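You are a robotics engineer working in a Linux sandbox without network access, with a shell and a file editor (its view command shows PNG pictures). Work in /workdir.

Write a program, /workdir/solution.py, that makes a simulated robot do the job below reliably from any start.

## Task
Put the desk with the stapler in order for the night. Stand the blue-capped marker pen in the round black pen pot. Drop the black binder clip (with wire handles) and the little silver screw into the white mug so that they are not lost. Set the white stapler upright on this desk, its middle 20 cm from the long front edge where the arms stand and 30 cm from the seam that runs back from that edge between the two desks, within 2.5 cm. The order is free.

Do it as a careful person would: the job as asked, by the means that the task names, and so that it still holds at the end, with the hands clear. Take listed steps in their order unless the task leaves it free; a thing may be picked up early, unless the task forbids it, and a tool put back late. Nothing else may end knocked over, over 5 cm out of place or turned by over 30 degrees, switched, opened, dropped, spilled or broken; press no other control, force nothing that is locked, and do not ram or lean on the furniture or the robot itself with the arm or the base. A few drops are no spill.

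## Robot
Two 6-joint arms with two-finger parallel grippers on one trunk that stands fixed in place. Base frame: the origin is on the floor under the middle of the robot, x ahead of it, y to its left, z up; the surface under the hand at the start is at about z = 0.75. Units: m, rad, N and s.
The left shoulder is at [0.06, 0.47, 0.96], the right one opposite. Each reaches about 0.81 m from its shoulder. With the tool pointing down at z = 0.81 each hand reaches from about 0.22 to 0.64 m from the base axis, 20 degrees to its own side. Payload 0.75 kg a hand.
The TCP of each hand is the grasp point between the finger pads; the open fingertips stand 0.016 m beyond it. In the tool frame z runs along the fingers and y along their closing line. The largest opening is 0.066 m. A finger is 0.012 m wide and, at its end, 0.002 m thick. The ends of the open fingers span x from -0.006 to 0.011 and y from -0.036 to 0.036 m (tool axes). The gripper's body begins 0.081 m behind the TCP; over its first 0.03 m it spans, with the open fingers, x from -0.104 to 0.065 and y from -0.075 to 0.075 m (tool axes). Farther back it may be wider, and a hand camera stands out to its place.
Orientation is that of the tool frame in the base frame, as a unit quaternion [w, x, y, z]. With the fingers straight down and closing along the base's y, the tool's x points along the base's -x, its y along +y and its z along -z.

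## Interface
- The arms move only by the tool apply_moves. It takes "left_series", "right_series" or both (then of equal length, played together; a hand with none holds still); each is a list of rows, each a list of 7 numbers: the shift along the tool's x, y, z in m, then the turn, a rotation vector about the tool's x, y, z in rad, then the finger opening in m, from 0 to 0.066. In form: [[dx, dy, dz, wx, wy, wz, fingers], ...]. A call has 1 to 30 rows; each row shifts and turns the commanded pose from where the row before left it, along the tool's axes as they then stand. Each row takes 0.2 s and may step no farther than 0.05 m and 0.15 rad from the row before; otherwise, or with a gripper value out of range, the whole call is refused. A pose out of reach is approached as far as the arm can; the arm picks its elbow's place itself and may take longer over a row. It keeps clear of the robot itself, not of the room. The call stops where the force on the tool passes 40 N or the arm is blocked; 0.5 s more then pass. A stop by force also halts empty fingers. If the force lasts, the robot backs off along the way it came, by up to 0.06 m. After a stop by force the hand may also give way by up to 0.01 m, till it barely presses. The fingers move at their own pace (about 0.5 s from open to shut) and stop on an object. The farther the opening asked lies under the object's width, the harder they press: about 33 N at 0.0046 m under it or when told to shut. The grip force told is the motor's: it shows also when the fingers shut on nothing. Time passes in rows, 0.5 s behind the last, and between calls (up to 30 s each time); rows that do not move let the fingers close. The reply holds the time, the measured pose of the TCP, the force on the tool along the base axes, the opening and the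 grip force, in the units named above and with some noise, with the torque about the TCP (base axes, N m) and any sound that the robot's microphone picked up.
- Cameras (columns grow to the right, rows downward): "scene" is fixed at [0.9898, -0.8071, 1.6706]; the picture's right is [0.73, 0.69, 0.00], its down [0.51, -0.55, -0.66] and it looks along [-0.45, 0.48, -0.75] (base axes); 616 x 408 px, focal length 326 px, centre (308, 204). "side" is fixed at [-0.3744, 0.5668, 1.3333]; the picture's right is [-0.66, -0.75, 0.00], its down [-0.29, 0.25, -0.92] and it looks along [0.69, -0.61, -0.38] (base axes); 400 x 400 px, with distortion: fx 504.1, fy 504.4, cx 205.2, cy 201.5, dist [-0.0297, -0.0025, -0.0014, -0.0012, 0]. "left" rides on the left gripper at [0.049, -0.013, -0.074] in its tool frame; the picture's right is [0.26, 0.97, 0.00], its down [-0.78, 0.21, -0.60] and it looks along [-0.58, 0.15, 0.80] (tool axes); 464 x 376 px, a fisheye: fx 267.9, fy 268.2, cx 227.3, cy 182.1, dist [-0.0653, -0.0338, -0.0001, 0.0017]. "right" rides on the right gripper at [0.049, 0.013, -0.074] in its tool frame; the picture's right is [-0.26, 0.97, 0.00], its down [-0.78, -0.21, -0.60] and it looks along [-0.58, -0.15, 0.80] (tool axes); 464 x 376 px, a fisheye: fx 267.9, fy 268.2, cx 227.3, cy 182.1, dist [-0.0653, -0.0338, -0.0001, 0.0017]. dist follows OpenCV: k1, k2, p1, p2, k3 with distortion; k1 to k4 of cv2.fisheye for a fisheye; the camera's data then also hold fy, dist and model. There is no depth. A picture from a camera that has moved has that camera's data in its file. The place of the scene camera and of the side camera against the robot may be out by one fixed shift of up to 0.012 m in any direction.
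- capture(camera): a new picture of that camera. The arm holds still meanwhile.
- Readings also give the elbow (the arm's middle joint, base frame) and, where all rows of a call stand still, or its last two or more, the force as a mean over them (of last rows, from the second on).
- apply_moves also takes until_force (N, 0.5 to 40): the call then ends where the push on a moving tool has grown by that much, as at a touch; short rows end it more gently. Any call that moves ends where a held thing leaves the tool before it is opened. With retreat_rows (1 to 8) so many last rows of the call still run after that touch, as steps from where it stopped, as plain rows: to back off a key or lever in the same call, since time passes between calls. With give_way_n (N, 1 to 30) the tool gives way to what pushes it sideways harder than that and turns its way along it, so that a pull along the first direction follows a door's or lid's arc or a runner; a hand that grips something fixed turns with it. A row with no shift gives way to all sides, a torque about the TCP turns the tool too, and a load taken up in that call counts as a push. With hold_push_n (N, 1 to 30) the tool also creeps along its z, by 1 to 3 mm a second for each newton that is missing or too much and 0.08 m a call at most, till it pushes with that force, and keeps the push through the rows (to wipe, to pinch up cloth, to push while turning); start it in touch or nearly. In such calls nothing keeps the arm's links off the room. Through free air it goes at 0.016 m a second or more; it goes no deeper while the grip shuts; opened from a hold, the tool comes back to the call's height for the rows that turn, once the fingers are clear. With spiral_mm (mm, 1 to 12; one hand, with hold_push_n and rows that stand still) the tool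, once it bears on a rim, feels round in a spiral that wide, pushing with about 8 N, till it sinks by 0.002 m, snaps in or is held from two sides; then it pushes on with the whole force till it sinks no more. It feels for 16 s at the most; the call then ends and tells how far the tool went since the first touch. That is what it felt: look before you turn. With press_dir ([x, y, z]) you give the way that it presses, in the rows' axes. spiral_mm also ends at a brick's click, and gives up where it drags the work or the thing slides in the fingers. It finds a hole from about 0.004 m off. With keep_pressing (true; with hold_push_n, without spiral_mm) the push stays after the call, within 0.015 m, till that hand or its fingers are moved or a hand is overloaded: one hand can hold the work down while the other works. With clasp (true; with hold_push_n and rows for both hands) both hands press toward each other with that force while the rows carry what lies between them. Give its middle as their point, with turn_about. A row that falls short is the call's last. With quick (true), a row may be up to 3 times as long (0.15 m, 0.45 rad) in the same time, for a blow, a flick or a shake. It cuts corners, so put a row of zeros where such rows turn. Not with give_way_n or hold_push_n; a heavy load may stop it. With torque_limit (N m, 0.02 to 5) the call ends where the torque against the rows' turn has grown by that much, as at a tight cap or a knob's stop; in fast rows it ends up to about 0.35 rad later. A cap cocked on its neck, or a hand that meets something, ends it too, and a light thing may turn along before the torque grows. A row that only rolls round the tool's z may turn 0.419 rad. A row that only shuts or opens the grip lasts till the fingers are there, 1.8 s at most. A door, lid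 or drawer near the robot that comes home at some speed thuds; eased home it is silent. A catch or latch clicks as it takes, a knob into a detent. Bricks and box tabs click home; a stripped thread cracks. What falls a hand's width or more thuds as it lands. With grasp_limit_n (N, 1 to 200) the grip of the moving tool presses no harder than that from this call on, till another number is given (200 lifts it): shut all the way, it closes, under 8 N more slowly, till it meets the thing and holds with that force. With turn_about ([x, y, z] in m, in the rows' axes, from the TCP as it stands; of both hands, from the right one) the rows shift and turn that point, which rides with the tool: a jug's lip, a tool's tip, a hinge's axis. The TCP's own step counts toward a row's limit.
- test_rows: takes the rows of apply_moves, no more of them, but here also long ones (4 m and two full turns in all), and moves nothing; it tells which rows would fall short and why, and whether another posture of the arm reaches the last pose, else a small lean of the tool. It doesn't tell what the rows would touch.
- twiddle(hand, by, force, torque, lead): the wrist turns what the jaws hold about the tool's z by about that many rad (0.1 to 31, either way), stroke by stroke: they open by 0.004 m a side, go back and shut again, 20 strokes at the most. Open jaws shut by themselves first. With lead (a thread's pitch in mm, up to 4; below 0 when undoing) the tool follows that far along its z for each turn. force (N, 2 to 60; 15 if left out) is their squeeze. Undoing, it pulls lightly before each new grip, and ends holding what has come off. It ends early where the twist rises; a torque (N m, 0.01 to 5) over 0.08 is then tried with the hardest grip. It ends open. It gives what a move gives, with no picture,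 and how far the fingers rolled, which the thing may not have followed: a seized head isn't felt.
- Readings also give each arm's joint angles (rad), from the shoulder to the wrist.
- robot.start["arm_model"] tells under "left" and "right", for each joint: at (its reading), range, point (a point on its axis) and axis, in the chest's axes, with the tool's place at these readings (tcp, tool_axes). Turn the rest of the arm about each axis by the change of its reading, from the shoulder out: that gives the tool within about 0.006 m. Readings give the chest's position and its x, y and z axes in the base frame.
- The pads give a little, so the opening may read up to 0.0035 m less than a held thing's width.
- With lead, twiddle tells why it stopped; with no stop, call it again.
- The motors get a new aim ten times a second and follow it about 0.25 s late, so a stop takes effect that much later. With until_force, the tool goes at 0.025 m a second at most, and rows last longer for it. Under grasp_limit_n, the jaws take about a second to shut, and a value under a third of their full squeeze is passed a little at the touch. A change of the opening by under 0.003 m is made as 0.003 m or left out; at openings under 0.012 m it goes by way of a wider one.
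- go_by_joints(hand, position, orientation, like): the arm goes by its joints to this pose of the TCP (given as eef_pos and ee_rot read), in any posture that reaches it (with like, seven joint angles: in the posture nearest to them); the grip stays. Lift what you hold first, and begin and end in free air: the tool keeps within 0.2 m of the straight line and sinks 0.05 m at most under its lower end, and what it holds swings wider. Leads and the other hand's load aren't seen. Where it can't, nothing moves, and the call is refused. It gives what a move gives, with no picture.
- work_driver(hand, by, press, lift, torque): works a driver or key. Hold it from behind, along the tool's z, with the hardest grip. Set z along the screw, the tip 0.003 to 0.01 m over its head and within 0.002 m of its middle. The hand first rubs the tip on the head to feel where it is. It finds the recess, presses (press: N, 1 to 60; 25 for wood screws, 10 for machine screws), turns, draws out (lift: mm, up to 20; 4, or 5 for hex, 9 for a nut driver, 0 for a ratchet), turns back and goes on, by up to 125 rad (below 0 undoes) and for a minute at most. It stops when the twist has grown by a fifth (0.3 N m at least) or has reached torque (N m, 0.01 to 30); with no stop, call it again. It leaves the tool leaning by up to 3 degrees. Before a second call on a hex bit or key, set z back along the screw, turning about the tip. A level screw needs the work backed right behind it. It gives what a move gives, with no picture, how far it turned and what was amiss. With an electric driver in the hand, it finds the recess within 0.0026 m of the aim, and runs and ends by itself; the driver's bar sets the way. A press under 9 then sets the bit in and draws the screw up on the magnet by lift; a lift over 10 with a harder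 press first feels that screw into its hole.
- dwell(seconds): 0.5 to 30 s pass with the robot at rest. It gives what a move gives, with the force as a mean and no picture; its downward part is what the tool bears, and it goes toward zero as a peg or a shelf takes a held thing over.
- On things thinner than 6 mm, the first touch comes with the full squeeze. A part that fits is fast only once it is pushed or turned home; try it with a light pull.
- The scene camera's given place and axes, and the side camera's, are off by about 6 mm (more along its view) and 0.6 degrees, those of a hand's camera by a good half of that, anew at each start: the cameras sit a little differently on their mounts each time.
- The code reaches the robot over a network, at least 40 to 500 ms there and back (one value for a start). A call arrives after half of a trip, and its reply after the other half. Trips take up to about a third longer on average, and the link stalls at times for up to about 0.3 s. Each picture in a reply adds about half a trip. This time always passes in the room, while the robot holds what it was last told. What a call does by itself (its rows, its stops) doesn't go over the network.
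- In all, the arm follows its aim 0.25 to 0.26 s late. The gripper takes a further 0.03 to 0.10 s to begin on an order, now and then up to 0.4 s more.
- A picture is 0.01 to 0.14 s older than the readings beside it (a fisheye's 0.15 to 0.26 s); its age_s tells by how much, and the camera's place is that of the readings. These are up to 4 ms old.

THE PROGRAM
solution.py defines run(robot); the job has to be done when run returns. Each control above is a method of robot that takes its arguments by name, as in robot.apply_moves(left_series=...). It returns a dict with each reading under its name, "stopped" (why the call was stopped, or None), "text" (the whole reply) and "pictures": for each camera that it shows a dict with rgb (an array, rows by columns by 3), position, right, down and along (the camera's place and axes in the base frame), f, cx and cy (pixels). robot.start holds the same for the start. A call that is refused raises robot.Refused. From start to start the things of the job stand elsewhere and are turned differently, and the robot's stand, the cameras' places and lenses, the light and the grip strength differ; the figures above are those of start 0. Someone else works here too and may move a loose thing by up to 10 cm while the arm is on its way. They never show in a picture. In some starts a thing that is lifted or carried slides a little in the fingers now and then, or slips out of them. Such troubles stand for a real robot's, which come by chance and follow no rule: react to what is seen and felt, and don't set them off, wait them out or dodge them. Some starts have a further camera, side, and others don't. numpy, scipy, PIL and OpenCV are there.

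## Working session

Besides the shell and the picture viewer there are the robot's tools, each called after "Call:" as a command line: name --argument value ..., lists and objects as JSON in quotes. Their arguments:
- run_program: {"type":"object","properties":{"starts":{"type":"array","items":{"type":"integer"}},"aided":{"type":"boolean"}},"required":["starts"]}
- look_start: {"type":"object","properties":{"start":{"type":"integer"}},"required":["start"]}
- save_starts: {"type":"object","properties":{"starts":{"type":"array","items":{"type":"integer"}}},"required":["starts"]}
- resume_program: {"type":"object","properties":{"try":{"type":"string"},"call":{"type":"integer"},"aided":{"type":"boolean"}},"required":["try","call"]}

Start 0 reads:
clock: 0.0
left_eef_pos: [0.3896, 0.2376, 1.0336]
left_ee_rot: [-0.005, 0.001, 1.0, 0.004]
left_force: [1.2, -0.2, -0.2]
left_moment: [0.05, -0.01, -0.01]
left_grip_width: 0.066
left_gripper_force: 0.0
left_joint angles: [0.614, 0.159, 0.0, 1.457, 0.0, 1.539, 0.613]
left_elbow: [0.147, 0.4089, 1.2469]
right_eef_pos: [0.3342, -0.1156, 1.033]
right_ee_rot: [-0.003, 0.0, 1.0, -0.005]
right_force: [-0.3, 1.7, 0.5]
right_moment: [-0.05, 0.05, 0.03]
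right_grip_width: 0.066
right_gripper_force: 0.1
right_joint angles: [0.913, 0.318, 0.0, 1.23, 0.0, 1.606, 0.911]
right_elbow: [0.1521, -0.3509, 1.2262]
chest position: [0.0001, 0.0001, 0.9599]
chest axes: [[1.0, 0.0, 0.0], [0.0, 1.0, 0.0], [0.0, 0.0, 1.0]]
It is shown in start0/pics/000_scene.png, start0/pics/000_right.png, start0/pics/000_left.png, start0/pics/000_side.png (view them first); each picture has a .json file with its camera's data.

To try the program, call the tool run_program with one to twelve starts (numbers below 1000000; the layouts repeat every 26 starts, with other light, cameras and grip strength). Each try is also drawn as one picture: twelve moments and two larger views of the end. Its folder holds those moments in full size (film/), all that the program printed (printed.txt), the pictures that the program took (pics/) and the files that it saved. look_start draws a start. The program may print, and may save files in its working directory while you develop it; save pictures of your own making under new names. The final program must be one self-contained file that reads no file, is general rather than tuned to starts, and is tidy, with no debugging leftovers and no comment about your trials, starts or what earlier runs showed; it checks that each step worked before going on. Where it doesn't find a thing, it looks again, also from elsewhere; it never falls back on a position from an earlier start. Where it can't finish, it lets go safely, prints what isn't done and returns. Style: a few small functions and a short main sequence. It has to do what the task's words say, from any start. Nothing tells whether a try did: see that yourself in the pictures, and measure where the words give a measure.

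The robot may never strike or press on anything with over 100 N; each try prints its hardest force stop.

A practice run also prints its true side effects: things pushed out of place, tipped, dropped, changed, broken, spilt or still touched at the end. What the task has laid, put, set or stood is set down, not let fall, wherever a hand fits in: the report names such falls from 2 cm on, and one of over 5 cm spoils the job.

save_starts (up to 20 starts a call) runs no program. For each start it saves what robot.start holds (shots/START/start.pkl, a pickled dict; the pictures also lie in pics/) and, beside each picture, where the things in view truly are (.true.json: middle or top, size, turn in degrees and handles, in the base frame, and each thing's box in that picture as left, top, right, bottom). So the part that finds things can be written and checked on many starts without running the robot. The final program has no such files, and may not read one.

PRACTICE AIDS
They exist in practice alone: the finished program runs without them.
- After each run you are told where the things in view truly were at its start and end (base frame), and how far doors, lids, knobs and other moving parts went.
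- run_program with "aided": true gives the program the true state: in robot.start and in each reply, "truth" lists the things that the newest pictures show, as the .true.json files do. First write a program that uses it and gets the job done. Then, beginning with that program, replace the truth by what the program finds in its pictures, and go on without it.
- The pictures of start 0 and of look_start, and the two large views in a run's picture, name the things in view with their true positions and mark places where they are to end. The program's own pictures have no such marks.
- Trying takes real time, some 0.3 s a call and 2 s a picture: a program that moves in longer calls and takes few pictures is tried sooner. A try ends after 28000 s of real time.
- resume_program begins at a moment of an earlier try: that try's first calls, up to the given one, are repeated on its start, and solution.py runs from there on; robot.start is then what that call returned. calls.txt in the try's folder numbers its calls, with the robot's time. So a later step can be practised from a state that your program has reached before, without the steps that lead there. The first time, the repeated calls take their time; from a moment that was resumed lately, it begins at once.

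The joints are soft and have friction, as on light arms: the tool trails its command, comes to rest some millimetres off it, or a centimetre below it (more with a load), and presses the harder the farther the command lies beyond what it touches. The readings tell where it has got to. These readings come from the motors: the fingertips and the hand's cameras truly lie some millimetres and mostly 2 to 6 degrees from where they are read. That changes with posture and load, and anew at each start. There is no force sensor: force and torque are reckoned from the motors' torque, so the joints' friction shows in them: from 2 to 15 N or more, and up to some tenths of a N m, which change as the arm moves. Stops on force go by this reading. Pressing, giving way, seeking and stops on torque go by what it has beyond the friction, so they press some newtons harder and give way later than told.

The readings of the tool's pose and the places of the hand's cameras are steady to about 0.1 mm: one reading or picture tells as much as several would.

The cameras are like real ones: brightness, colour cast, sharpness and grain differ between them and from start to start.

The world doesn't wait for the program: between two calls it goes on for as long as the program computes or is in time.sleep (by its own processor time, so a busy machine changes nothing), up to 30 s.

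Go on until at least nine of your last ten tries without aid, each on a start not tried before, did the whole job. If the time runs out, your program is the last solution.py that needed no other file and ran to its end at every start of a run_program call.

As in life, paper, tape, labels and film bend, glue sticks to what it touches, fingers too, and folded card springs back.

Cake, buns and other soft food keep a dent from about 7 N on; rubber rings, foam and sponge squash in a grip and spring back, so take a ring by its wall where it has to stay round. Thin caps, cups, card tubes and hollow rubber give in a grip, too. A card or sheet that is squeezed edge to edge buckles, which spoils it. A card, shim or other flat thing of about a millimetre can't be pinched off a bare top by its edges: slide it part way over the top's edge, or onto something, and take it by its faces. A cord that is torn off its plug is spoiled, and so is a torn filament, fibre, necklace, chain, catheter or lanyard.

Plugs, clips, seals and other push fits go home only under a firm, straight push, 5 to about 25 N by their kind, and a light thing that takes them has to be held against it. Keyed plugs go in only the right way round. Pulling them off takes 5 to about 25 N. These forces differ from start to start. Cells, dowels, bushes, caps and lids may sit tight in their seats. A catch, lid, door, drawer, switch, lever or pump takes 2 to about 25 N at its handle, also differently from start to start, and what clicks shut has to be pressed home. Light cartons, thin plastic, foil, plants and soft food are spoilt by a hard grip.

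```bash
cd /workdir; ls -laR . | head -60; cat start0/pics/*.json; nproc; free -g; python3 -c "import cv2, numpy, scipy; print(cv2.__version__, numpy.__version__, scipy.__version__)"; python3 --version; pip list 2>/dev/null
```

```text
.:
total 16
drwxr-xr-x  4 agent agent 4096 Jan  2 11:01 .
drwxr-xr-x 22 root  root  4096 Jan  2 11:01 ..
drwxr-xr-x  2 agent agent 4096 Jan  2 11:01 pics
drwxr-xr-x  3 agent agent 4096 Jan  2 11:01 start0

./pics:
total 8
drwxr-xr-x 2 agent agent 4096 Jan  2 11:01 .
drwxr-xr-x 4 agent agent 4096 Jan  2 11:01 ..

./start0:
total 12
drwxr-xr-x 3 agent agent 4096 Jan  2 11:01 .
drwxr-xr-x 4 agent agent 4096 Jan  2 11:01 ..
drwxr-xr-x 2 agent agent 4096 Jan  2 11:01 pics

./start0/pics:
total 1068
drwxr-xr-x 2 agent agent   4096 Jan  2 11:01 .
drwxr-xr-x 3 agent agent   4096 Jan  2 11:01 ..
-rw-r--r-- 1 agent agent    276 Jan  1  1970 000_left.json
-rw-r--r-- 1 agent agent 236845 Jan  1  1970 000_left.png
-rw-r--r-- 1 agent agent    278 Jan  1  1970 000_right.json
-rw-r--r-- 1 agent agent 218632 Jan  1  1970 000_right.png
-rw-r--r-- 1 agent agent    195 Jan  1  1970 000_scene.json
-rw-r--r-- 1 agent agent 358501 Jan  1  1970 000_scene.png
-rw-r--r-- 1 agent agent    280 Jan  1  1970 000_side.json
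-rw-r--r-- 1 agent agent 247806 Jan  1  1970 000_side.png
{"position": [0.3419, 0.2232, 1.1075], "right": [-0.2538, 0.9672, 0.0111], "down": [0.7826, 0.1986, 0.5901], "along": [0.5684, 0.1584, -0.8073], "f": 267.9, "cx": 227.3, "cy": 182.1, "fy": 268.2, "dist": [-0.0653, -0.0338, -0.0001, 0.0017], "model": "fisheye", "age_s": 0.177}{"position": [0.2857, -0.1023, 1.107], "right": [0.2567, 0.9664, -0.0109], "down": [0.7802, -0.2006, 0.5925], "along": [0.5704, -0.1607, -0.8055], "f": 267.9, "cx": 227.3, "cy": 182.1, "fy": 268.2, "dist": [-0.0653, -0.0338, -0.0001, 0.0017], "model": "fisheye", "age_s": 0.203}{"position": [0.9898, -0.8071, 1.6706], "right": [0.7285, 0.685, 0.0], "down": [0.5145, -0.5472, -0.6602], "along": [-0.4522, 0.481, -0.7511], "f": 325.5, "cx": 308.0, "cy": 204.0, "age_s": 0.04}{"position": [-0.3744, 0.5668, 1.3333], "right": [-0.6603, -0.751, 0.0], "down": [-0.2858, 0.2513, -0.9248], "along": [0.6945, -0.6106, -0.3806], "f": 504.1, "cx": 205.2, "cy": 201.5, "fy": 504.4, "dist": [-0.0297, -0.0025, -0.0014, -0.0012, 0], "model": "radial", "age_s": 0.037}2
               total        used        free      shared  buff/cache   available
Mem:               3           0           3           0           0           3
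Swap:              0           0           0
4.12.0 2.3.5 1.16.1
Python 3.13.15
```

View /workdir/start0/pics/000_scene.png

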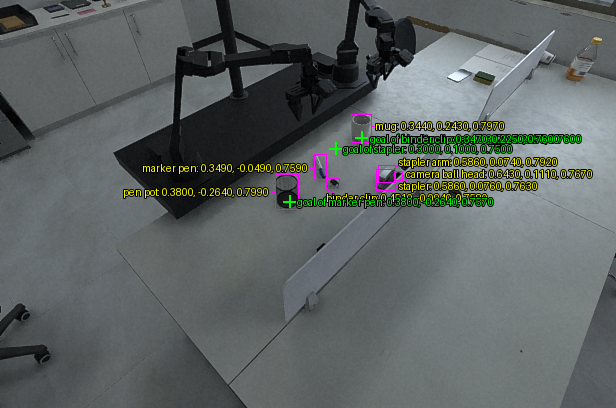

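View /workdir/start0/pics/000_right.png

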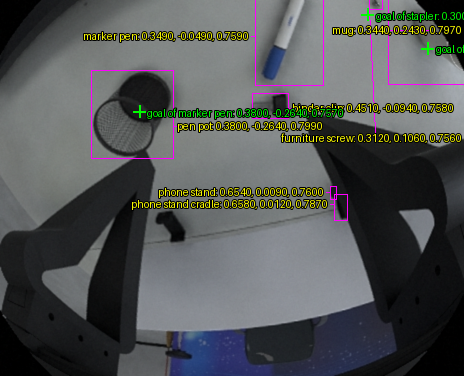

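View /workdir/start0/pics/000_left.png

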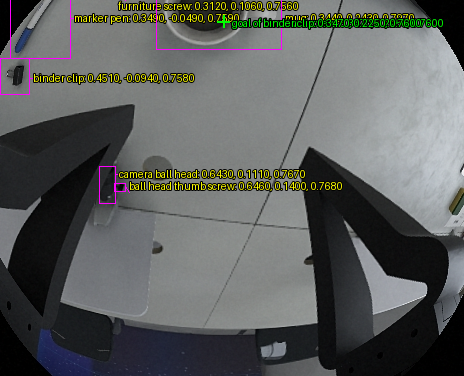

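View /workdir/start0/pics/000_side.png

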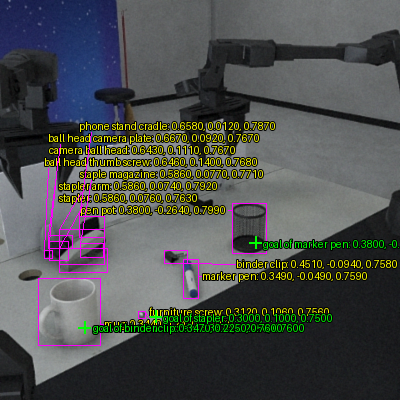

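Call:
save_starts --starts '[0,1,2,3,4,5,6,7,8,9,10,11,12]'

```text
shots/0: start.pkl, pics/000_scene.true.json, pics/000_right.true.json, pics/000_left.true.json, pics/000_side.true.json
shots/1: start.pkl, pics/000_scene.true.json, pics/000_right.true.json, pics/000_left.true.json, pics/000_side.true.json
shots/2: start.pkl, pics/000_scene.true.json, pics/000_right.true.json, pics/000_left.true.json, pics/000_side.true.json
shots/3: start.pkl, pics/000_scene.true.json, pics/000_right.true.json, pics/000_left.true.json, pics/000_side.true.json
shots/4: start.pkl, pics/000_scene.true.json, pics/000_right.true.json, pics/000_left.true.json, pics/000_side.true.json
shots/5: start.pkl, pics/000_scene.true.json, pics/000_right.true.json, pics/000_left.true.json, pics/000_side.true.json
shots/6: start.pkl, pics/000_scene.true.json, pics/000_right.true.json, pics/000_left.true.json, pics/000_side.true.json
shots/7: start.pkl, pics/000_scene.true.json, pics/000_right.true.json, pics/000_left.true.json, pics/000_side.true.json
shots/8: start.pkl, pics/000_scene.true.json, pics/000_right.true.json, pics/000_left.true.json, pics/000_side.true.json
shots/9: start.pkl, pics/000_scene.true.json, pics/000_right.true.json, pics/000_left.true.json, pics/000_side.true.json
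shots/10: start.pkl, pics/000_scene.true.json, pics/000_right.true.json, pics/000_left.true.json, pics/000_side.true.json
shots/11: start.pkl, pics/000_scene.true.json, pics/000_right.true.json, pics/000_left.true.json, pics/000_side.true.json
shots/12: start.pkl, pics/000_scene.true.json, pics/000_right.true.json, pics/000_left.true.json, pics/000_side.true.json
```

```bash
cd /workdir; ls -R shots/0 shots/1; cat shots/0/pics/000_scene.true.json; echo; cat shots/0/pics/000_side.true.json; python3 -c "
import pickle
s=pickle.load(open('shots/0/start.pkl','rb'))
for k,v in s.items():
    if k=='pictures':
        for c,p in v.items(): print(c,{a:(b if a!='rgb' else b.shape) for a,b in p.items()})
    else: print(k,v)
"
```

```text
shots/0:
pics
start.pkl

shots/0/pics:
000_left.json
000_left.png
000_left.true.json
000_right.json
000_right.png
000_right.true.json
000_scene.json
000_scene.png
000_scene.true.json
000_side.json
000_side.png
000_side.true.json

shots/1:
pics
start.pkl

shots/1/pics:
000_left.json
000_left.png
000_left.true.json
000_right.json
000_right.png
000_right.true.json
000_scene.json
000_scene.png
000_scene.true.json
000_side.json
000_side.png
000_side.true.json
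{"time_s": 0.0, "things": [{"name": "marker pen", "centre": [0.349, -0.049, 0.759], "size": [0.135, 0.02, 0.018], "yaw": -33.0, "tilt": 0, "foot_top_z": [0.75, 0.768], "box": [314, 154, 326, 179]}, {"name": "pen pot", "centre": [0.38, -0.264, 0.799], "size": [0.08, 0.08, 0.098], "yaw": -50.0, "tilt": 0, "foot_top_z": [0.75, 0.848], "box": [275, 174, 298, 209]}, {"name": "furniture screw", "centre": [0.312, 0.106, 0.756], "size": [0.013, 0.012, 0.012], "yaw": -69.0, "tilt": 11, "foot_top_z": [0.749, 0.763]}, {"name": "mug", "centre": [0.344, 0.243, 0.797], "size": [0.116, 0.078, 0.095], "yaw": 99.0, "tilt": 0, "foot_top_z": [0.75, 0.845], "handles": [[0.336, 0.296, 0.805]], "box": [351, 114, 371, 142]}, {"name": "binder clip", "centre": [0.451, -0.094, 0.758], "size": [0.032, 0.053, 0.017], "yaw": 171.0, "tilt": 0, "foot_top_z": [0.75, 0.767], "box": [326, 178, 339, 189]}, {"name": "stapler", "centre": [0.586, 0.076, 0.763], "size": [0.117, 0.032, 0.026], "yaw": -80.0, "tilt": 0, "foot_top_z": [0.75, 0.776], "box": [376, 169, 395, 190]}, {"name": "front right desk", "top": [0.39, -0.2, 0.75], "size": [1.16, 0.56], "yaw": -90.0}, {"name": "stapler arm", "centre": [0.586, 0.074, 0.792], "handles": [[0.592, 0.04, 0.8]], "moves": "turns", "axis": [0.99, 0.17, 0.0], "pivot": [0.578, 0.123, 0.77], "now": 0.0, "shut_open": [0.0, 7.0], "box": [378, 165, 395, 182]}, {"name": "staple magazine", "centre": [0.586, 0.077, 0.771], "moves": "turns", "axis": [0.99, 0.17, 0.0], "pivot": [0.578, 0.123, 0.77], "now": -0.0, "shut_open": [0.0, 6.0]}, {"name": "ball head thumb screw", "centre": [0.646, 0.14, 0.768], "handles": [[0.646, 0.141, 0.768]], "moves": "turns", "axis": [0.0, -1.0, 0.0], "pivot": [0.646, 0.131, 0.768], "now": 0.0, "shut_open": [0.0, 180.0]}, {"name": "camera ball head",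 "centre": [0.643, 0.111, 0.767], "size": [0.035, 0.063, 0.035], "yaw": -90.0, "tilt": 0, "foot_top_z": [0.75, 0.785], "box": [394, 171, 402, 180]}, {"name": "ball head camera plate", "centre": [0.667, 0.092, 0.767], "moves": "turns", "axis": [0.0, 0.0, 1.0], "pivot": [0.667, 0.111, 0.767], "now": -0.0, "shut_open": [0.0, 120.0]}, {"name": "phone stand cradle", "centre": [0.658, 0.012, 0.787], "handles": [[0.662, 0.011, 0.808]], "moves": "turns", "axis": [-0.16, 0.99, 0.0], "pivot": [0.654, 0.009, 0.77], "now": 0.0, "shut_open": [0.0, 50.0]}, {"name": "phone stand", "centre": [0.654, 0.009, 0.76], "size": [0.057, 0.057, 0.021], "yaw": -81.0, "tilt": 0, "foot_top_z": [0.75, 0.771]}]}
{"time_s": 0.0, "things": [{"name": "marker pen", "centre": [0.349, -0.049, 0.759], "size": [0.135, 0.02, 0.018], "yaw": -33.0, "tilt": 0, "foot_top_z": [0.75, 0.768], "box": [183, 259, 198, 298]}, {"name": "pen pot", "centre": [0.38, -0.264, 0.799], "size": [0.08, 0.08, 0.098], "yaw": -50.0, "tilt": 0, "foot_top_z": [0.75, 0.848], "box": [232, 203, 266, 253]}, {"name": "furniture screw", "centre": [0.312, 0.106, 0.756], "size": [0.013, 0.012, 0.012], "yaw": -69.0, "tilt": 11, "foot_top_z": [0.749, 0.763], "box": [138, 311, 145, 318]}, {"name": "mug", "centre": [0.344, 0.243, 0.797], "size": [0.116, 0.078, 0.095], "yaw": 99.0, "tilt": 0, "foot_top_z": [0.75, 0.845], "handles": [[0.336, 0.296, 0.805]], "box": [38, 278, 100, 345]}, {"name": "binder clip", "centre": [0.451, -0.094, 0.758], "size": [0.032, 0.053, 0.017], "yaw": 171.0, "tilt": 0, "foot_top_z": [0.75, 0.767], "box": [164, 250, 187, 263]}, {"name": "stapler", "centre": [0.586, 0.076, 0.763], "size": [0.117, 0.032, 0.026], "yaw": -80.0, "tilt": 0, "foot_top_z": [0.75, 0.776], "box": [59, 248, 107, 272]}, {"name": "front right desk",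 "top": [0.39, -0.2, 0.75], "size": [1.16, 0.56], "yaw": -90.0}, {"name": "stapler arm", "centre": [0.586, 0.074, 0.792], "handles": [[0.592, 0.04, 0.8]], "moves": "turns", "axis": [0.99, 0.17, 0.0], "pivot": [0.578, 0.123, 0.77], "now": 0.0, "shut_open": [0.0, 7.0], "box": [59, 229, 104, 264]}, {"name": "staple magazine", "centre": [0.586, 0.077, 0.771], "moves": "turns", "axis": [0.99, 0.17, 0.0], "pivot": [0.578, 0.123, 0.77], "now": -0.0, "shut_open": [0.0, 6.0], "box": [80, 243, 103, 257]}, {"name": "ball head thumb screw", "centre": [0.646, 0.14, 0.768], "handles": [[0.646, 0.141, 0.768]], "moves": "turns", "axis": [0.0, -1.0, 0.0], "pivot": [0.646, 0.131, 0.768], "now": 0.0, "shut_open": [0.0, 180.0], "box": [44, 250, 52, 258]}, {"name": "camera ball head", "centre": [0.643, 0.111, 0.767], "size": [0.035, 0.063, 0.035], "yaw": -90.0, "tilt": 0, "foot_top_z": [0.75, 0.785], "box": [49, 241, 68, 260]}, {"name": "ball head camera plate", "centre": [0.667, 0.092, 0.767], "moves": "turns", "axis": [0.0, 0.0, 1.0], "pivot": [0.667, 0.111, 0.767], "now": -0.0, "shut_open": [0.0, 120.0], "box": [48, 235, 72, 248]}, {"name": "phone stand cradle", "centre": [0.658, 0.012, 0.787], "handles": [[0.662, 0.011, 0.808]], "moves": "turns", "axis": [-0.16, 0.99, 0.0], "pivot": [0.654, 0.009, 0.77], "now": 0.0, "shut_open": [0.0, 50.0], "box": [79, 216, 104, 237]}, {"name": "phone stand", "centre": [0.654, 0.009, 0.76], "size": [0.057, 0.057, 0.021], "yaw": -81.0, "tilt": 0, "foot_top_z": [0.75, 0.771]}]}stopped None
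text clock: 0.0
left_eef_pos: [0.3896, 0.2376, 1.0336]
left_ee_rot: [-0.005, 0.001, 1.0, 0.004]
left_force: [1.2, -0.2, -0.2]
left_moment: [0.05, -0.01, -0.01]
left_grip_width: 0.066
left_gripper_force: 0.0
left_joint angles: [0.614, 0.159, 0.0, 1.457, 0.0, 1.539, 0.613]
left_elbow: [0.147, 0.4089, 1.2469]
right_eef_pos: [0.3342, -0.1156, 1.033]
right_ee_rot: [-0.003, 0.0, 1.0, -0.005]
right_force: [-0.3, 1.7, 0.5]
right_moment: [-0.05, 0.05, 0.03]
right_grip_width: 0.066
right_gripper_force: 0.1
right_joint angles: [0.913, 0.318, 0.0, 1.23, 0.0, 1.606, 0.911]
right_elbow: [0.1521, -0.3509, 1.2262]
chest position: [0.0001, 0.0001, 0.9599]
chest axes: [[1.0, 0.0, 0.0], [0.0, 1.0, 0.0], [0.0, 0.0, 1.0]]
clock 0.0
left_eef_pos [0.3896, 0.2376, 1.0336]
left_ee_rot [-0.005, 0.001, 1.0, 0.004]
left_force [1.2, -0.2, -0.2]
left_moment [0.05, -0.01, -0.01]
left_grip_width 0.066
left_gripper_force 0.0
left_joint angles [0.614, 0.159, 0.0, 1.457, 0.0, 1.539, 0.613]
left_elbow [0.147, 0.4089, 1.2469]
right_eef_pos [0.3342, -0.1156, 1.033]
right_ee_rot [-0.003, 0.0, 1.0, -0.005]
right_force [-0.3, 1.7, 0.5]
right_moment [-0.05, 0.05, 0.03]
right_grip_width 0.066
right_gripper_force 0.1
right_joint angles [0.913, 0.318, 0.0, 1.23, 0.0, 1.606, 0.911]
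right_elbow [0.1521, -0.3509, 1.2262]
chest position [0.0001, 0.0001, 0.9599]
chest axes [[1.0, 0.0, 0.0], [0.0, 1.0, 0.0], [0.0, 0.0, 1.0]]
scene {'position': array([ 0.9898, -0.8071,  1.6706]), 'right': array([0.7285, 0.685 , 0.    ]), 'down': array([ 0.5145, -0.5472, -0.6602]), 'along': array([-0.4522,  0.481 , -0.7511]), 'f': 325.5, 'cx': 308.0, 'cy': 204.0, 'age_s': 0.04, 'rgb': (408, 616, 3)}
right {'position': array([ 0.2857, -0.1023,  1.107 ]), 'right': array([ 0.2567,  0.9664, -0.0109]), 'down': array([ 0.7802, -0.2006,  0.5925]), 'along': array([ 0.5704, -0.1607, -0.8055]), 'f': 267.9, 'cx': 227.3, 'cy': 182.1, 'fy': 268.2, 'dist': array([-0.0653, -0.0338, -0.0001,  0.0017]), 'model': 'fisheye', 'age_s': 0.203, 'rgb': (376, 464, 3)}
left {'position': array([0.3419, 0.2232, 1.1075]), 'right': array([-0.2538,  0.9672,  0.0111]), 'down': array([0.7826, 0.1986, 0.5901]), 'along': array([ 0.5684,  0.1584, -0.8073]), 'f': 267.9, 'cx': 227.3, 'cy': 182.1, 'fy': 268.2, 'dist': array([-0.0653, -0.0338, -0.0001,  0.0017]), 'model': 'fisheye', 'age_s': 0.177, 'rgb': (376, 464, 3)}
side {'position': array([-0.3744,  0.5668,  1.3333]), 'right': array([-0.6603, -0.751 ,  0.    ]), 'down': array([-0.2858,  0.2513, -0.9248]), 'along': array([ 0.6945, -0.6106, -0.3806]), 'f': 504.1, 'cx': 205.2, 'cy': 201.5, 'fy': 504.4, 'dist': array([-0.0297, -0.0025, -0.0014, -0.0012,  0.    ]), 'model': 'radial', 'age_s': 0.037, 'rgb': (400, 400, 3)}
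arm_model {'left': {'at': [0.61453, 0.15917, 0.0, 1.45648, -0.00052, 1.5399, 0.61244], 'range': [[-3.05433, 3.05433], [-1.81514, 1.22173], [0.0, 0.0], [0.03491, 3.10669], [-3.05433, 3.05433], [-1.8326, 2.19911], [-3.05433, 3.05433]], 'point': [[0.06, 0.47, -0.0481], [0.06, 0.47, 0.0], [0.06, 0.47, 0.0], [0.1469, 0.4087, 0.2868], [0.3101, 0.2935, 0.2778], [0.3917, 0.2359, 0.2733], [0.3906, 0.2368, 0.1686]], 'axis': [[0.0, 0.0, -1.0], [0.5766, 0.817, 0.0], [0.0, 0.0, 0.0], [0.5766, 0.817, 0.0], [-0.8162, 0.5761, 0.0448], [0.5767, 0.817, 0.0005], [0.0111, -0.0084, 0.9999]], 'slides': [False, False, False, False, False, False, False], 'tcp': [0.3896, 0.2376, 0.0736], 'tool_axes': [[-0.9999, 0.0014, 0.0103], [0.0014, 1.0, 0.0084], [-0.0103, 0.0084, -0.9999]]}, 'right': {'at': [0.91211, 0.31835, 0.0, 1.23046, 0.00052, 1.60553, 0.91106], 'range': [[-3.05433, 3.05433], [-1.81514, 1.22173], [0.0, 0.0], [0.03491, 3.10669], [-3.05433, 3.05433], [-1.8326, 2.19911], [-3.05433, 3.05433]], 'point': [[0.06, -0.47, -0.048], [0.06, -0.47, 0.0], [0.06, -0.47, 0.0], [0.1521, -0.351, 0.2663], [0.2745, -0.1929, 0.2707], [0.3357, -0.1138, 0.2729], [0.3348, -0.1149, 0.1682]], 'axis': [[0.0, 0.0, 1.0], [-0.7908, 0.6121, 0.0], [0.0, 0.0, 0.0], [-0.7908, 0.6121, 0.0], [0.612, 0.7906, 0.022], [-0.7908, 0.6121, 0.0006], [-0.0082, -0.0097, -0.9999]], 'slides': [False, False, False, False, False, False, False], 'tcp': [0.3341, -0.1158, 0.0732], 'tool_axes': [[-1.0, -0.0002, 0.0074], [-0.0003, 1.0, -0.0097], [-0.0074, -0.0097, -0.9999]]}}
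```

```bash
cd /workdir; cat > show_truth.py <<'E'
import json,glob,sys,pickle,os
import numpy as np
for s in sorted(map(int,os.listdir('shots'))):
    th={}
    for f in glob.glob(f'shots/{s}/pics/*.true.json'):
        for t in json.load(open(f))['things']: th[t['name']]=t
    st=pickle.load(open(f'shots/{s}/start.pkl','rb'))
    print('==',s,list(st['pictures']), st['left_eef_pos'],st['right_eef_pos'],st['chest position'], st['pictures']['scene']['position'],st['pictures']['scene']['f'])
    for n,t in th.items():
        if 'moves' in t: continue
        print('   ',n,t.get('centre',t.get('top')),t.get('size'),t.get('yaw'),t.get('tilt'),t.get('foot_top_z'))
E
python3 show_truth.py
```

```text
== 0 ['scene', 'right', 'left', 'side'] [0.3896, 0.2376, 1.0336] [0.3342, -0.1156, 1.033] [0.0001, 0.0001, 0.9599] [ 0.9898 -0.8071  1.6706] 325.5
    marker pen [0.349, -0.049, 0.759] [0.135, 0.02, 0.018] -33.0 0 [0.75, 0.768]
    pen pot [0.38, -0.264, 0.799] [0.08, 0.08, 0.098] -50.0 0 [0.75, 0.848]
    furniture screw [0.312, 0.106, 0.756] [0.013, 0.012, 0.012] -69.0 11 [0.749, 0.763]
    mug [0.344, 0.243, 0.797] [0.116, 0.078, 0.095] 99.0 0 [0.75, 0.845]
    binder clip [0.451, -0.094, 0.758] [0.032, 0.053, 0.017] 171.0 0 [0.75, 0.767]
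    stapler [0.586, 0.076, 0.763] [0.117, 0.032, 0.026] -80.0 0 [0.75, 0.776]
    front right desk [0.39, -0.2, 0.75] [1.16, 0.56] -90.0 None None
    camera ball head [0.643, 0.111, 0.767] [0.035, 0.063, 0.035] -90.0 0 [0.75, 0.785]
    phone stand [0.654, 0.009, 0.76] [0.057, 0.057, 0.021] -81.0 0 [0.75, 0.771]
== 1 ['scene', 'right', 'left', 'side'] [0.3439, 0.2388, 1.0795] [0.3483, -0.0636, 1.0325] [0.0001, 0.0, 0.96] [ 0.9091 -0.6612  1.8334] 331.5
    marker pen [0.261, -0.16, 0.759] [0.135, 0.02, 0.018] -126.0 0 [0.75, 0.768]
    pen pot [0.479, -0.148, 0.799] [0.08, 0.08, 0.098] 90.0 0 [0.75, 0.848]
    furniture screw [0.404, 0.201, 0.756] [0.013, 0.012, 0.012] -28.0 11 [0.749, 0.763]
    mug [0.576, 0.278, 0.797] [0.116, 0.078, 0.095] -12.0 0 [0.75, 0.845]
    binder clip [0.462, 0.131, 0.758] [0.032, 0.053, 0.017] -125.0 0 [0.75, 0.767]
    stapler [0.617, 0.092, 0.763] [0.117, 0.032, 0.026] -81.0 0 [0.75, 0.776]
    front right desk [0.44, -0.15, 0.75] [1.16, 0.56] -90.0 None None
== 2 ['scene', 'right', 'left', 'side'] [0.2785, 0.2194, 1.1588] [0.3518, -0.0412, 1.031] [-0.0002, 0.0001, 0.96] [1.1521 0.8799 1.7764] 560.5
    marker pen [0.288, -0.008, 0.759] [0.135, 0.02, 0.018] 173.0 0 [0.75, 0.768]
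    pen pot [0.471, -0.045, 0.799] [0.08, 0.08, 0.098] -115.0 0 [0.75, 0.848]
    furniture screw [0.34, 0.217, 0.756] [0.013, 0.012, 0.012] 18.0 11 [0.749, 0.763]
    mug [0.475, 0.374, 0.797] [0.116, 0.078, 0.095] 43.0 0 [0.75, 0.845]
    binder clip [0.604, 0.079, 0.758] [0.032, 0.053, 0.017] -160.0 0 [0.75, 0.767]
    stapler [0.667, 0.193, 0.763] [0.117, 0.032, 0.026] -81.0 0 [0.75, 0.776]
    front right desk [0.49, -0.15, 0.75] [1.16, 0.56] -90.0 None None
== 3 ['scene', 'right', 'left', 'side'] [0.33, 0.2578, 1.1064] [0.2896, 0.0085, 1.0317] [0.0001, -0.0002, 0.9602] [ 1.0408 -0.7122  1.6584] 321.3
    marker pen [0.362, 0.058, 0.759] [0.135, 0.02, 0.018] 169.0 0 [0.75, 0.768]
    pen pot [0.447, -0.107, 0.799] [0.08, 0.08, 0.098] 172.0 0 [0.75, 0.848]
    furniture screw [0.32, 0.268, 0.756] [0.013, 0.012, 0.012] 13.0 11 [0.749, 0.763]
    mug [0.403, 0.406, 0.797] [0.116, 0.078, 0.095] -76.0 0 [0.75, 0.845]
    binder clip [0.489, 0.039, 0.758] [0.032, 0.053, 0.017] -130.0 0 [0.75, 0.767]
    stapler [0.621, 0.207, 0.763] [0.117, 0.032, 0.026] -81.0 0 [0.75, 0.776]
    front right desk [0.44, -0.1, 0.75] [1.16, 0.56] -90.0 None None
== 4 ['scene', 'right', 'left', 'side'] [0.3712, 0.399, 1.0833] [0.2895, -0.0117, 1.0528] [0.0, 0.0, 0.9601] [ 1.169  -0.1607  1.789 ] 458.9
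    marker pen [0.271, 0.101, 0.759] [0.135, 0.02, 0.018] -8.0 0 [0.75, 0.768]
    pen pot [0.595, -0.024, 0.799] [0.08, 0.08, 0.098] -159.0 0 [0.75, 0.848]
    furniture screw [0.251, 0.397, 0.756] [0.013, 0.012, 0.012] -142.0 11 [0.749, 0.763]
    mug [0.498, 0.441, 0.797] [0.116, 0.078, 0.095] -31.0 0 [0.75, 0.845]
    binder clip [0.458, 0.016, 0.758] [0.032, 0.053, 0.017] 149.0 0 [0.75, 0.767]
    stapler [0.623, 0.17, 0.763] [0.117, 0.032, 0.026] -81.0 0 [0.75, 0.776]
    front right desk [0.44, -0.1, 0.75] [1.16, 0.56] -90.0 None None
== 5 ['scene', 'right', 'left', 'side'] [0.2853, 0.2105, 1.1475] [0.3479, -0.066, 1.0318] [-0.0, -0.0, 0.96] [1.0295 0.9166 1.8349] 560.5
    marker pen [0.243, -0.104, 0.759] [0.135, 0.02, 0.018] -44.0 0 [0.75, 0.768]
    pen pot [0.563, -0.176, 0.799] [0.08, 0.08, 0.098] 20.0 0 [0.75, 0.848]
    furniture screw [0.377, 0.168, 0.756] [0.013, 0.012, 0.012] -53.0 11 [0.749, 0.763]
    mug [0.567, 0.409, 0.797] [0.116, 0.078, 0.095] 80.0 0 [0.75, 0.845]
    binder clip [0.405, 0.043, 0.758] [0.032, 0.053, 0.017] -37.0 0 [0.75, 0.767]
    stapler [0.62, 0.098, 0.763] [0.117, 0.032, 0.026] -81.0 0 [0.75, 0.776]
    front right desk [0.44, -0.15, 0.75] [1.16, 0.56] -90.0 None None
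== 6 ['scene', 'right', 'left', 'side'] [0.2846, 0.2121, 1.1498] [0.3501, -0.0558, 1.0326] [-0.0001, 0.0001, 0.9601] [0.5806 0.4561 1.8939] 493.0
    marker pen [0.276, -0.1, 0.759] [0.135, 0.02, 0.018] -10.0 0 [0.75, 0.768]
    pen pot [0.446, -0.231, 0.799] [0.08, 0.08, 0.098] -78.0 0 [0.75, 0.848]
    furniture screw [0.196, 0.377, 0.756] [0.013, 0.012, 0.012] -132.0 11 [0.749, 0.763]
    mug [0.442, 0.328, 0.797] [0.116, 0.078, 0.095] 119.0 0 [0.75, 0.845]
    binder clip [0.395, 0.094, 0.758] [0.032, 0.053, 0.017] 155.0 0 [0.75, 0.767]
    stapler [0.572, 0.135, 0.763] [0.117, 0.032, 0.026] -81.0 0 [0.75, 0.776]
    front right desk [0.39, -0.15, 0.75] [1.16, 0.56] -90.0 None None
    phone stand [0.654, 0.059, 0.76] [0.057, 0.057, 0.021] -81.0 0 [0.75, 0.771]
    camera ball head [0.644, 0.161, 0.767] [0.035, 0.063, 0.035] -90.0 0 [0.75, 0.785]
== 7 ['scene', 'right', 'left', 'side'] [0.417, 0.4271, 1.0964] [0.2889, 0.0167, 1.0313] [0.0001, 0.0001, 0.9599] [1.0682 1.0081 1.6814] 560.5
    marker pen [0.34, -0.039, 0.759] [0.135, 0.02, 0.018] -101.0 0 [0.75, 0.768]
    pen pot [0.607, -0.022, 0.799] [0.08, 0.08, 0.098] 107.0 0 [0.75, 0.848]
    furniture screw [0.237, 0.395, 0.756] [0.013, 0.012, 0.012] 32.0 11 [0.749, 0.763]
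    mug [0.378, 0.379, 0.797] [0.116, 0.078, 0.095] 11.0 0 [0.75, 0.845]
    binder clip [0.463, 0.176, 0.758] [0.032, 0.053, 0.017] -157.0 0 [0.75, 0.767]
    stapler [0.617, 0.193, 0.763] [0.117, 0.032, 0.026] -81.0 0 [0.75, 0.776]
    front right desk [0.44, -0.1, 0.75] [1.16, 0.56] -90.0 None None
== 8 ['scene', 'right', 'left', 'side'] [0.2959, 0.1959, 1.0961] [0.3462, -0.0731, 1.0329] [0.0001, -0.0, 0.96] [ 0.997  -0.5105  1.8513] 342.2
    marker pen [0.354, -0.006, 0.759] [0.135, 0.02, 0.018] -15.0 0 [0.75, 0.768]
    pen pot [0.48, -0.154, 0.799] [0.08, 0.08, 0.098] 59.0 0 [0.75, 0.848]
    furniture screw [0.279, 0.17, 0.756] [0.013, 0.012, 0.012] -12.0 11 [0.749, 0.763]
    mug [0.395, 0.284, 0.797] [0.116, 0.078, 0.095] -84.0 0 [0.75, 0.845]
    binder clip [0.557, 0.075, 0.758] [0.032, 0.053, 0.017] -161.0 0 [0.75, 0.767]
    stapler [0.636, 0.126, 0.763] [0.117, 0.032, 0.026] -80.0 0 [0.75, 0.776]
    front right desk [0.44, -0.15, 0.75] [1.16, 0.56] -90.0 None None
== 9 ['scene', 'right', 'left', 'side'] [0.2886, 0.2055, 1.1437] [0.3531, -0.027, 1.0312] [0.0, 0.0001, 0.9598] [0.4982 0.8078 1.6201] 486.1
    marker pen [0.36, -0.138, 0.759] [0.135, 0.02, 0.018] -86.0 0 [0.75, 0.768]
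    pen pot [0.557, -0.024, 0.799] [0.08, 0.08, 0.098] -68.0 0 [0.75, 0.848]
    furniture screw [0.404, 0.309, 0.756] [0.013, 0.012, 0.012] 62.0 11 [0.749, 0.763]
    mug [0.543, 0.41, 0.797] [0.116, 0.078, 0.095] 163.0 0 [0.75, 0.845]
    binder clip [0.46, -0.02, 0.758] [0.032, 0.053, 0.017] 95.0 0 [0.75, 0.767]
    stapler [0.672, 0.11, 0.763] [0.117, 0.032, 0.026] -81.0 0 [0.75, 0.776]
    front right desk [0.49, -0.15, 0.75] [1.16, 0.56] -90.0 None None
== 10 ['scene', 'right', 'left', 'side'] [0.3967, 0.4202, 1.0916] [0.2901, -0.0052, 1.0319] [-0.0001, 0.0, 0.96] [0.8829 0.6876 1.5013] 501.2
    marker pen [0.244, 0.085, 0.759] [0.135, 0.02, 0.018] 108.0 0 [0.75, 0.768]
    pen pot [0.355, -0.097, 0.799] [0.08, 0.08, 0.098] -71.0 0 [0.75, 0.848]
    furniture screw [0.355, 0.335, 0.756] [0.013, 0.012, 0.012] -67.0 11 [0.749, 0.763]
    mug [0.451, 0.238, 0.797] [0.116, 0.078, 0.095] 171.0 0 [0.75, 0.845]
    binder clip [0.554, 0.082, 0.758] [0.032, 0.053, 0.017] 103.0 0 [0.75, 0.767]
    stapler [0.57, 0.238, 0.763] [0.117, 0.032, 0.026] -81.0 0 [0.75, 0.776]
    front right desk [0.39, -0.15, 0.75] [1.16, 0.56] -90.0 None None
== 11 ['scene', 'right', 'left', 'side'] [0.3941, 0.2781, 1.056] [0.344, -0.0817, 1.0322] [0.0, -0.0001, 0.9598] [0.838  0.6568 1.625 ] 560.5
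    marker pen [0.261, -0.133, 0.759] [0.135, 0.02, 0.018] -44.0 0 [0.75, 0.768]
    pen pot [0.644, -0.059, 0.799] [0.08, 0.08, 0.098] 114.0 0 [0.75, 0.848]
    furniture screw [0.241, 0.392, 0.756] [0.013, 0.012, 0.012] -69.0 11 [0.749, 0.763]
    mug [0.509, 0.261, 0.797] [0.116, 0.078, 0.095] 63.0 0 [0.75, 0.845]
    binder clip [0.462, 0.062, 0.758] [0.032, 0.053, 0.017] -119.0 0 [0.75, 0.767]
    stapler [0.624, 0.157, 0.763] [0.117, 0.032, 0.026] -81.0 0 [0.75, 0.776]
    front right desk [0.44, -0.15, 0.75] [1.16, 0.56] -90.0 None None
    camera ball head [0.694, 0.161, 0.767] [0.035, 0.063, 0.035] -90.0 0 [0.75, 0.785]
== 12 ['scene', 'right', 'left', 'side'] [0.31, 0.2817, 1.1064] [0.346, -0.0741, 1.0321] [0.0, -0.0, 0.96] [ 1.0726 -0.6936  1.6918] 328.8
    marker pen [0.227, 0.06, 0.759] [0.135, 0.02, 0.018] -107.0 0 [0.75, 0.768]
    pen pot [0.482, -0.15, 0.799] [0.08, 0.08, 0.098] -21.0 0 [0.75, 0.848]
    furniture screw [0.425, 0.183, 0.756] [0.013, 0.012, 0.012] -53.0 11 [0.749, 0.763]
    mug [0.523, 0.403, 0.797] [0.116, 0.078, 0.095] 120.0 0 [0.75, 0.845]
    binder clip [0.453, 0.098, 0.758] [0.032, 0.053, 0.017] -71.0 0 [0.75, 0.767]
    stapler [0.624, 0.073, 0.763] [0.117, 0.032, 0.026] -81.0 0 [0.75, 0.776]
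    front right desk [0.44, -0.15, 0.75] [1.16, 0.56] -90.0 None None
```

```bash
cd /workdir; mkdir -p v; cat > mont.py <<'E'
import cv2,numpy as np,sys
def mont(files,cols,out,scale=1,crop=None,labels=None):
    ims=[]
    for i,f in enumerate(files):
        im=cv2.imread(f) if isinstance(f,str) else f
        if crop: im=im[crop[1]:crop[3],crop[0]:crop[2]]
        im=cv2.resize(im,None,fx=scale,fy=scale,interpolation=cv2.INTER_CUBIC if scale>1 else cv2.INTER_AREA)
        if labels: cv2.putText(im,str(labels[i]),(3,14),0,0.5,(0,255,255),1)
        ims.append(im)
    h=max(i.shape[0] for i in ims); w=max(i.shape[1] for i in ims)
    rows=(len(ims)+cols-1)//cols
    M=np.zeros((rows*h,cols*w,3),np.uint8)
    for k,im in enumerate(ims):
        M[k//cols*h:k//cols*h+im.shape[0],k%cols*w:k%cols*w+im.shape[1]]=im
    cv2.imwrite(out,M)
E
python3 -c "
from mont import *
mont([f'shots/{s}/pics/000_scene.png' for s in range(6)],3,'v/a.png',1,labels=range(6))
mont([f'shots/{s}/pics/000_scene.png' for s in range(6)],3,'v/b.png',3,crop=(230,80,440,250),labels=range(6))
"
```

```text
(no output)
```

View /workdir/v/a.png

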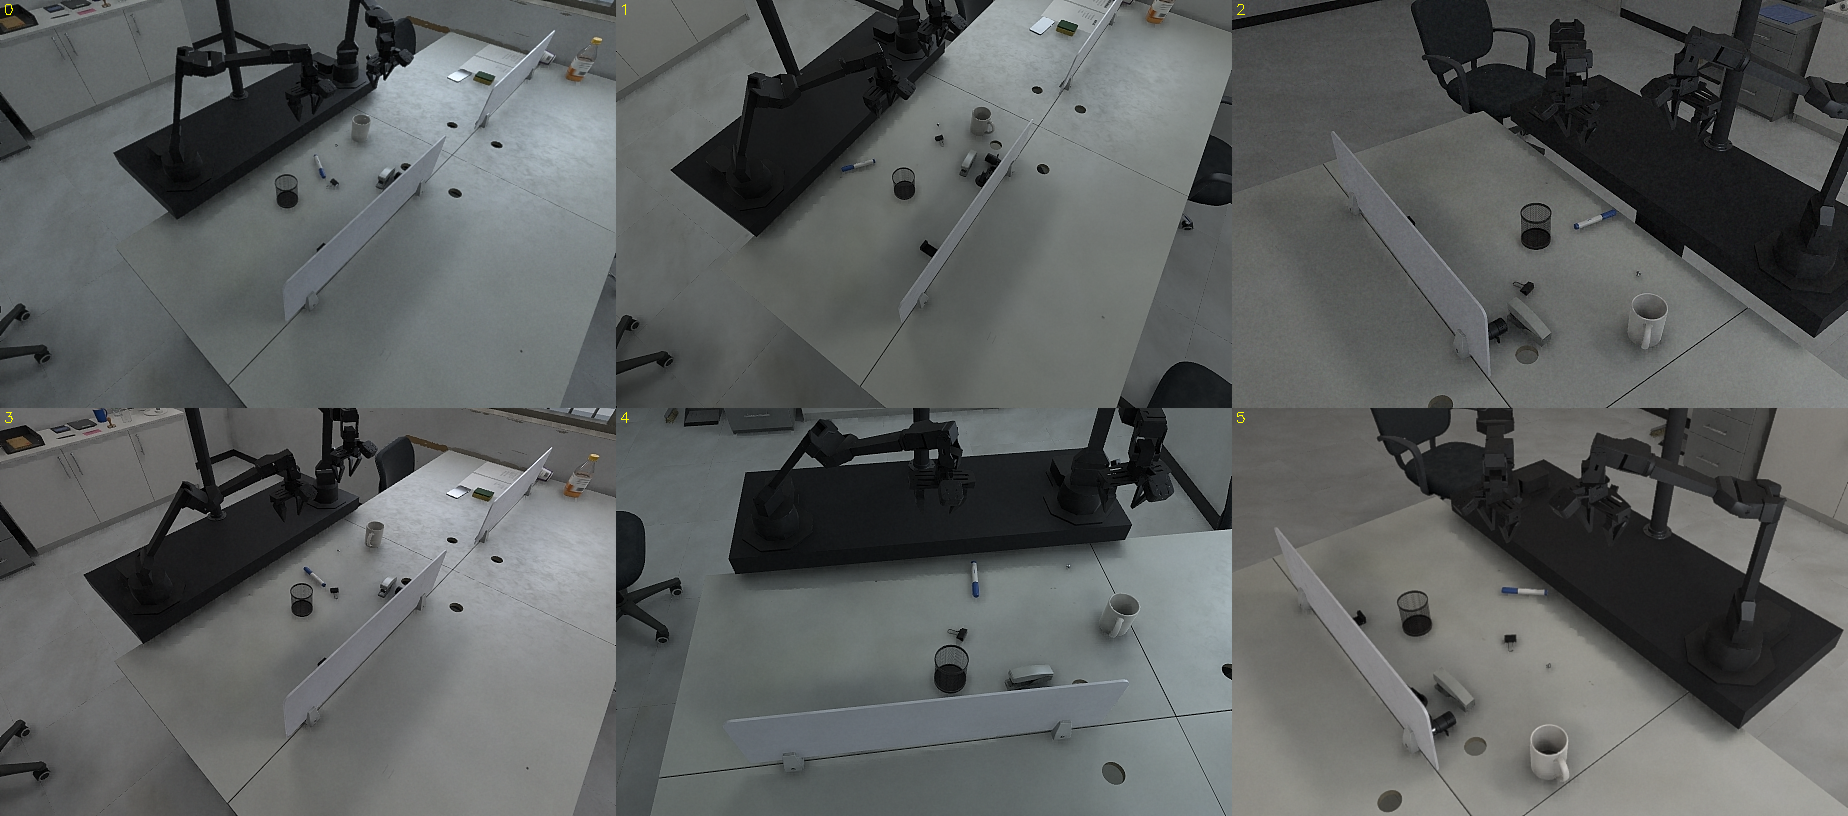

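```bash
cd /workdir; python3 -c "
from mont import *
mont([f'shots/{s}/pics/000_scene.png' for s in range(6,12)],3,'v/a.png',1,labels=range(6,12))
mont([f'shots/{s}/pics/000_side.png' for s in range(12)],4,'v/b.png',1,labels=range(12))
mont([f'shots/{s}/pics/000_{c}.png' for s in range(6) for c in ('right','left')],4,'v/c.png',1,labels=[s for s in range(6) for c in 'ab'])
"
```

```text
(no output)
```

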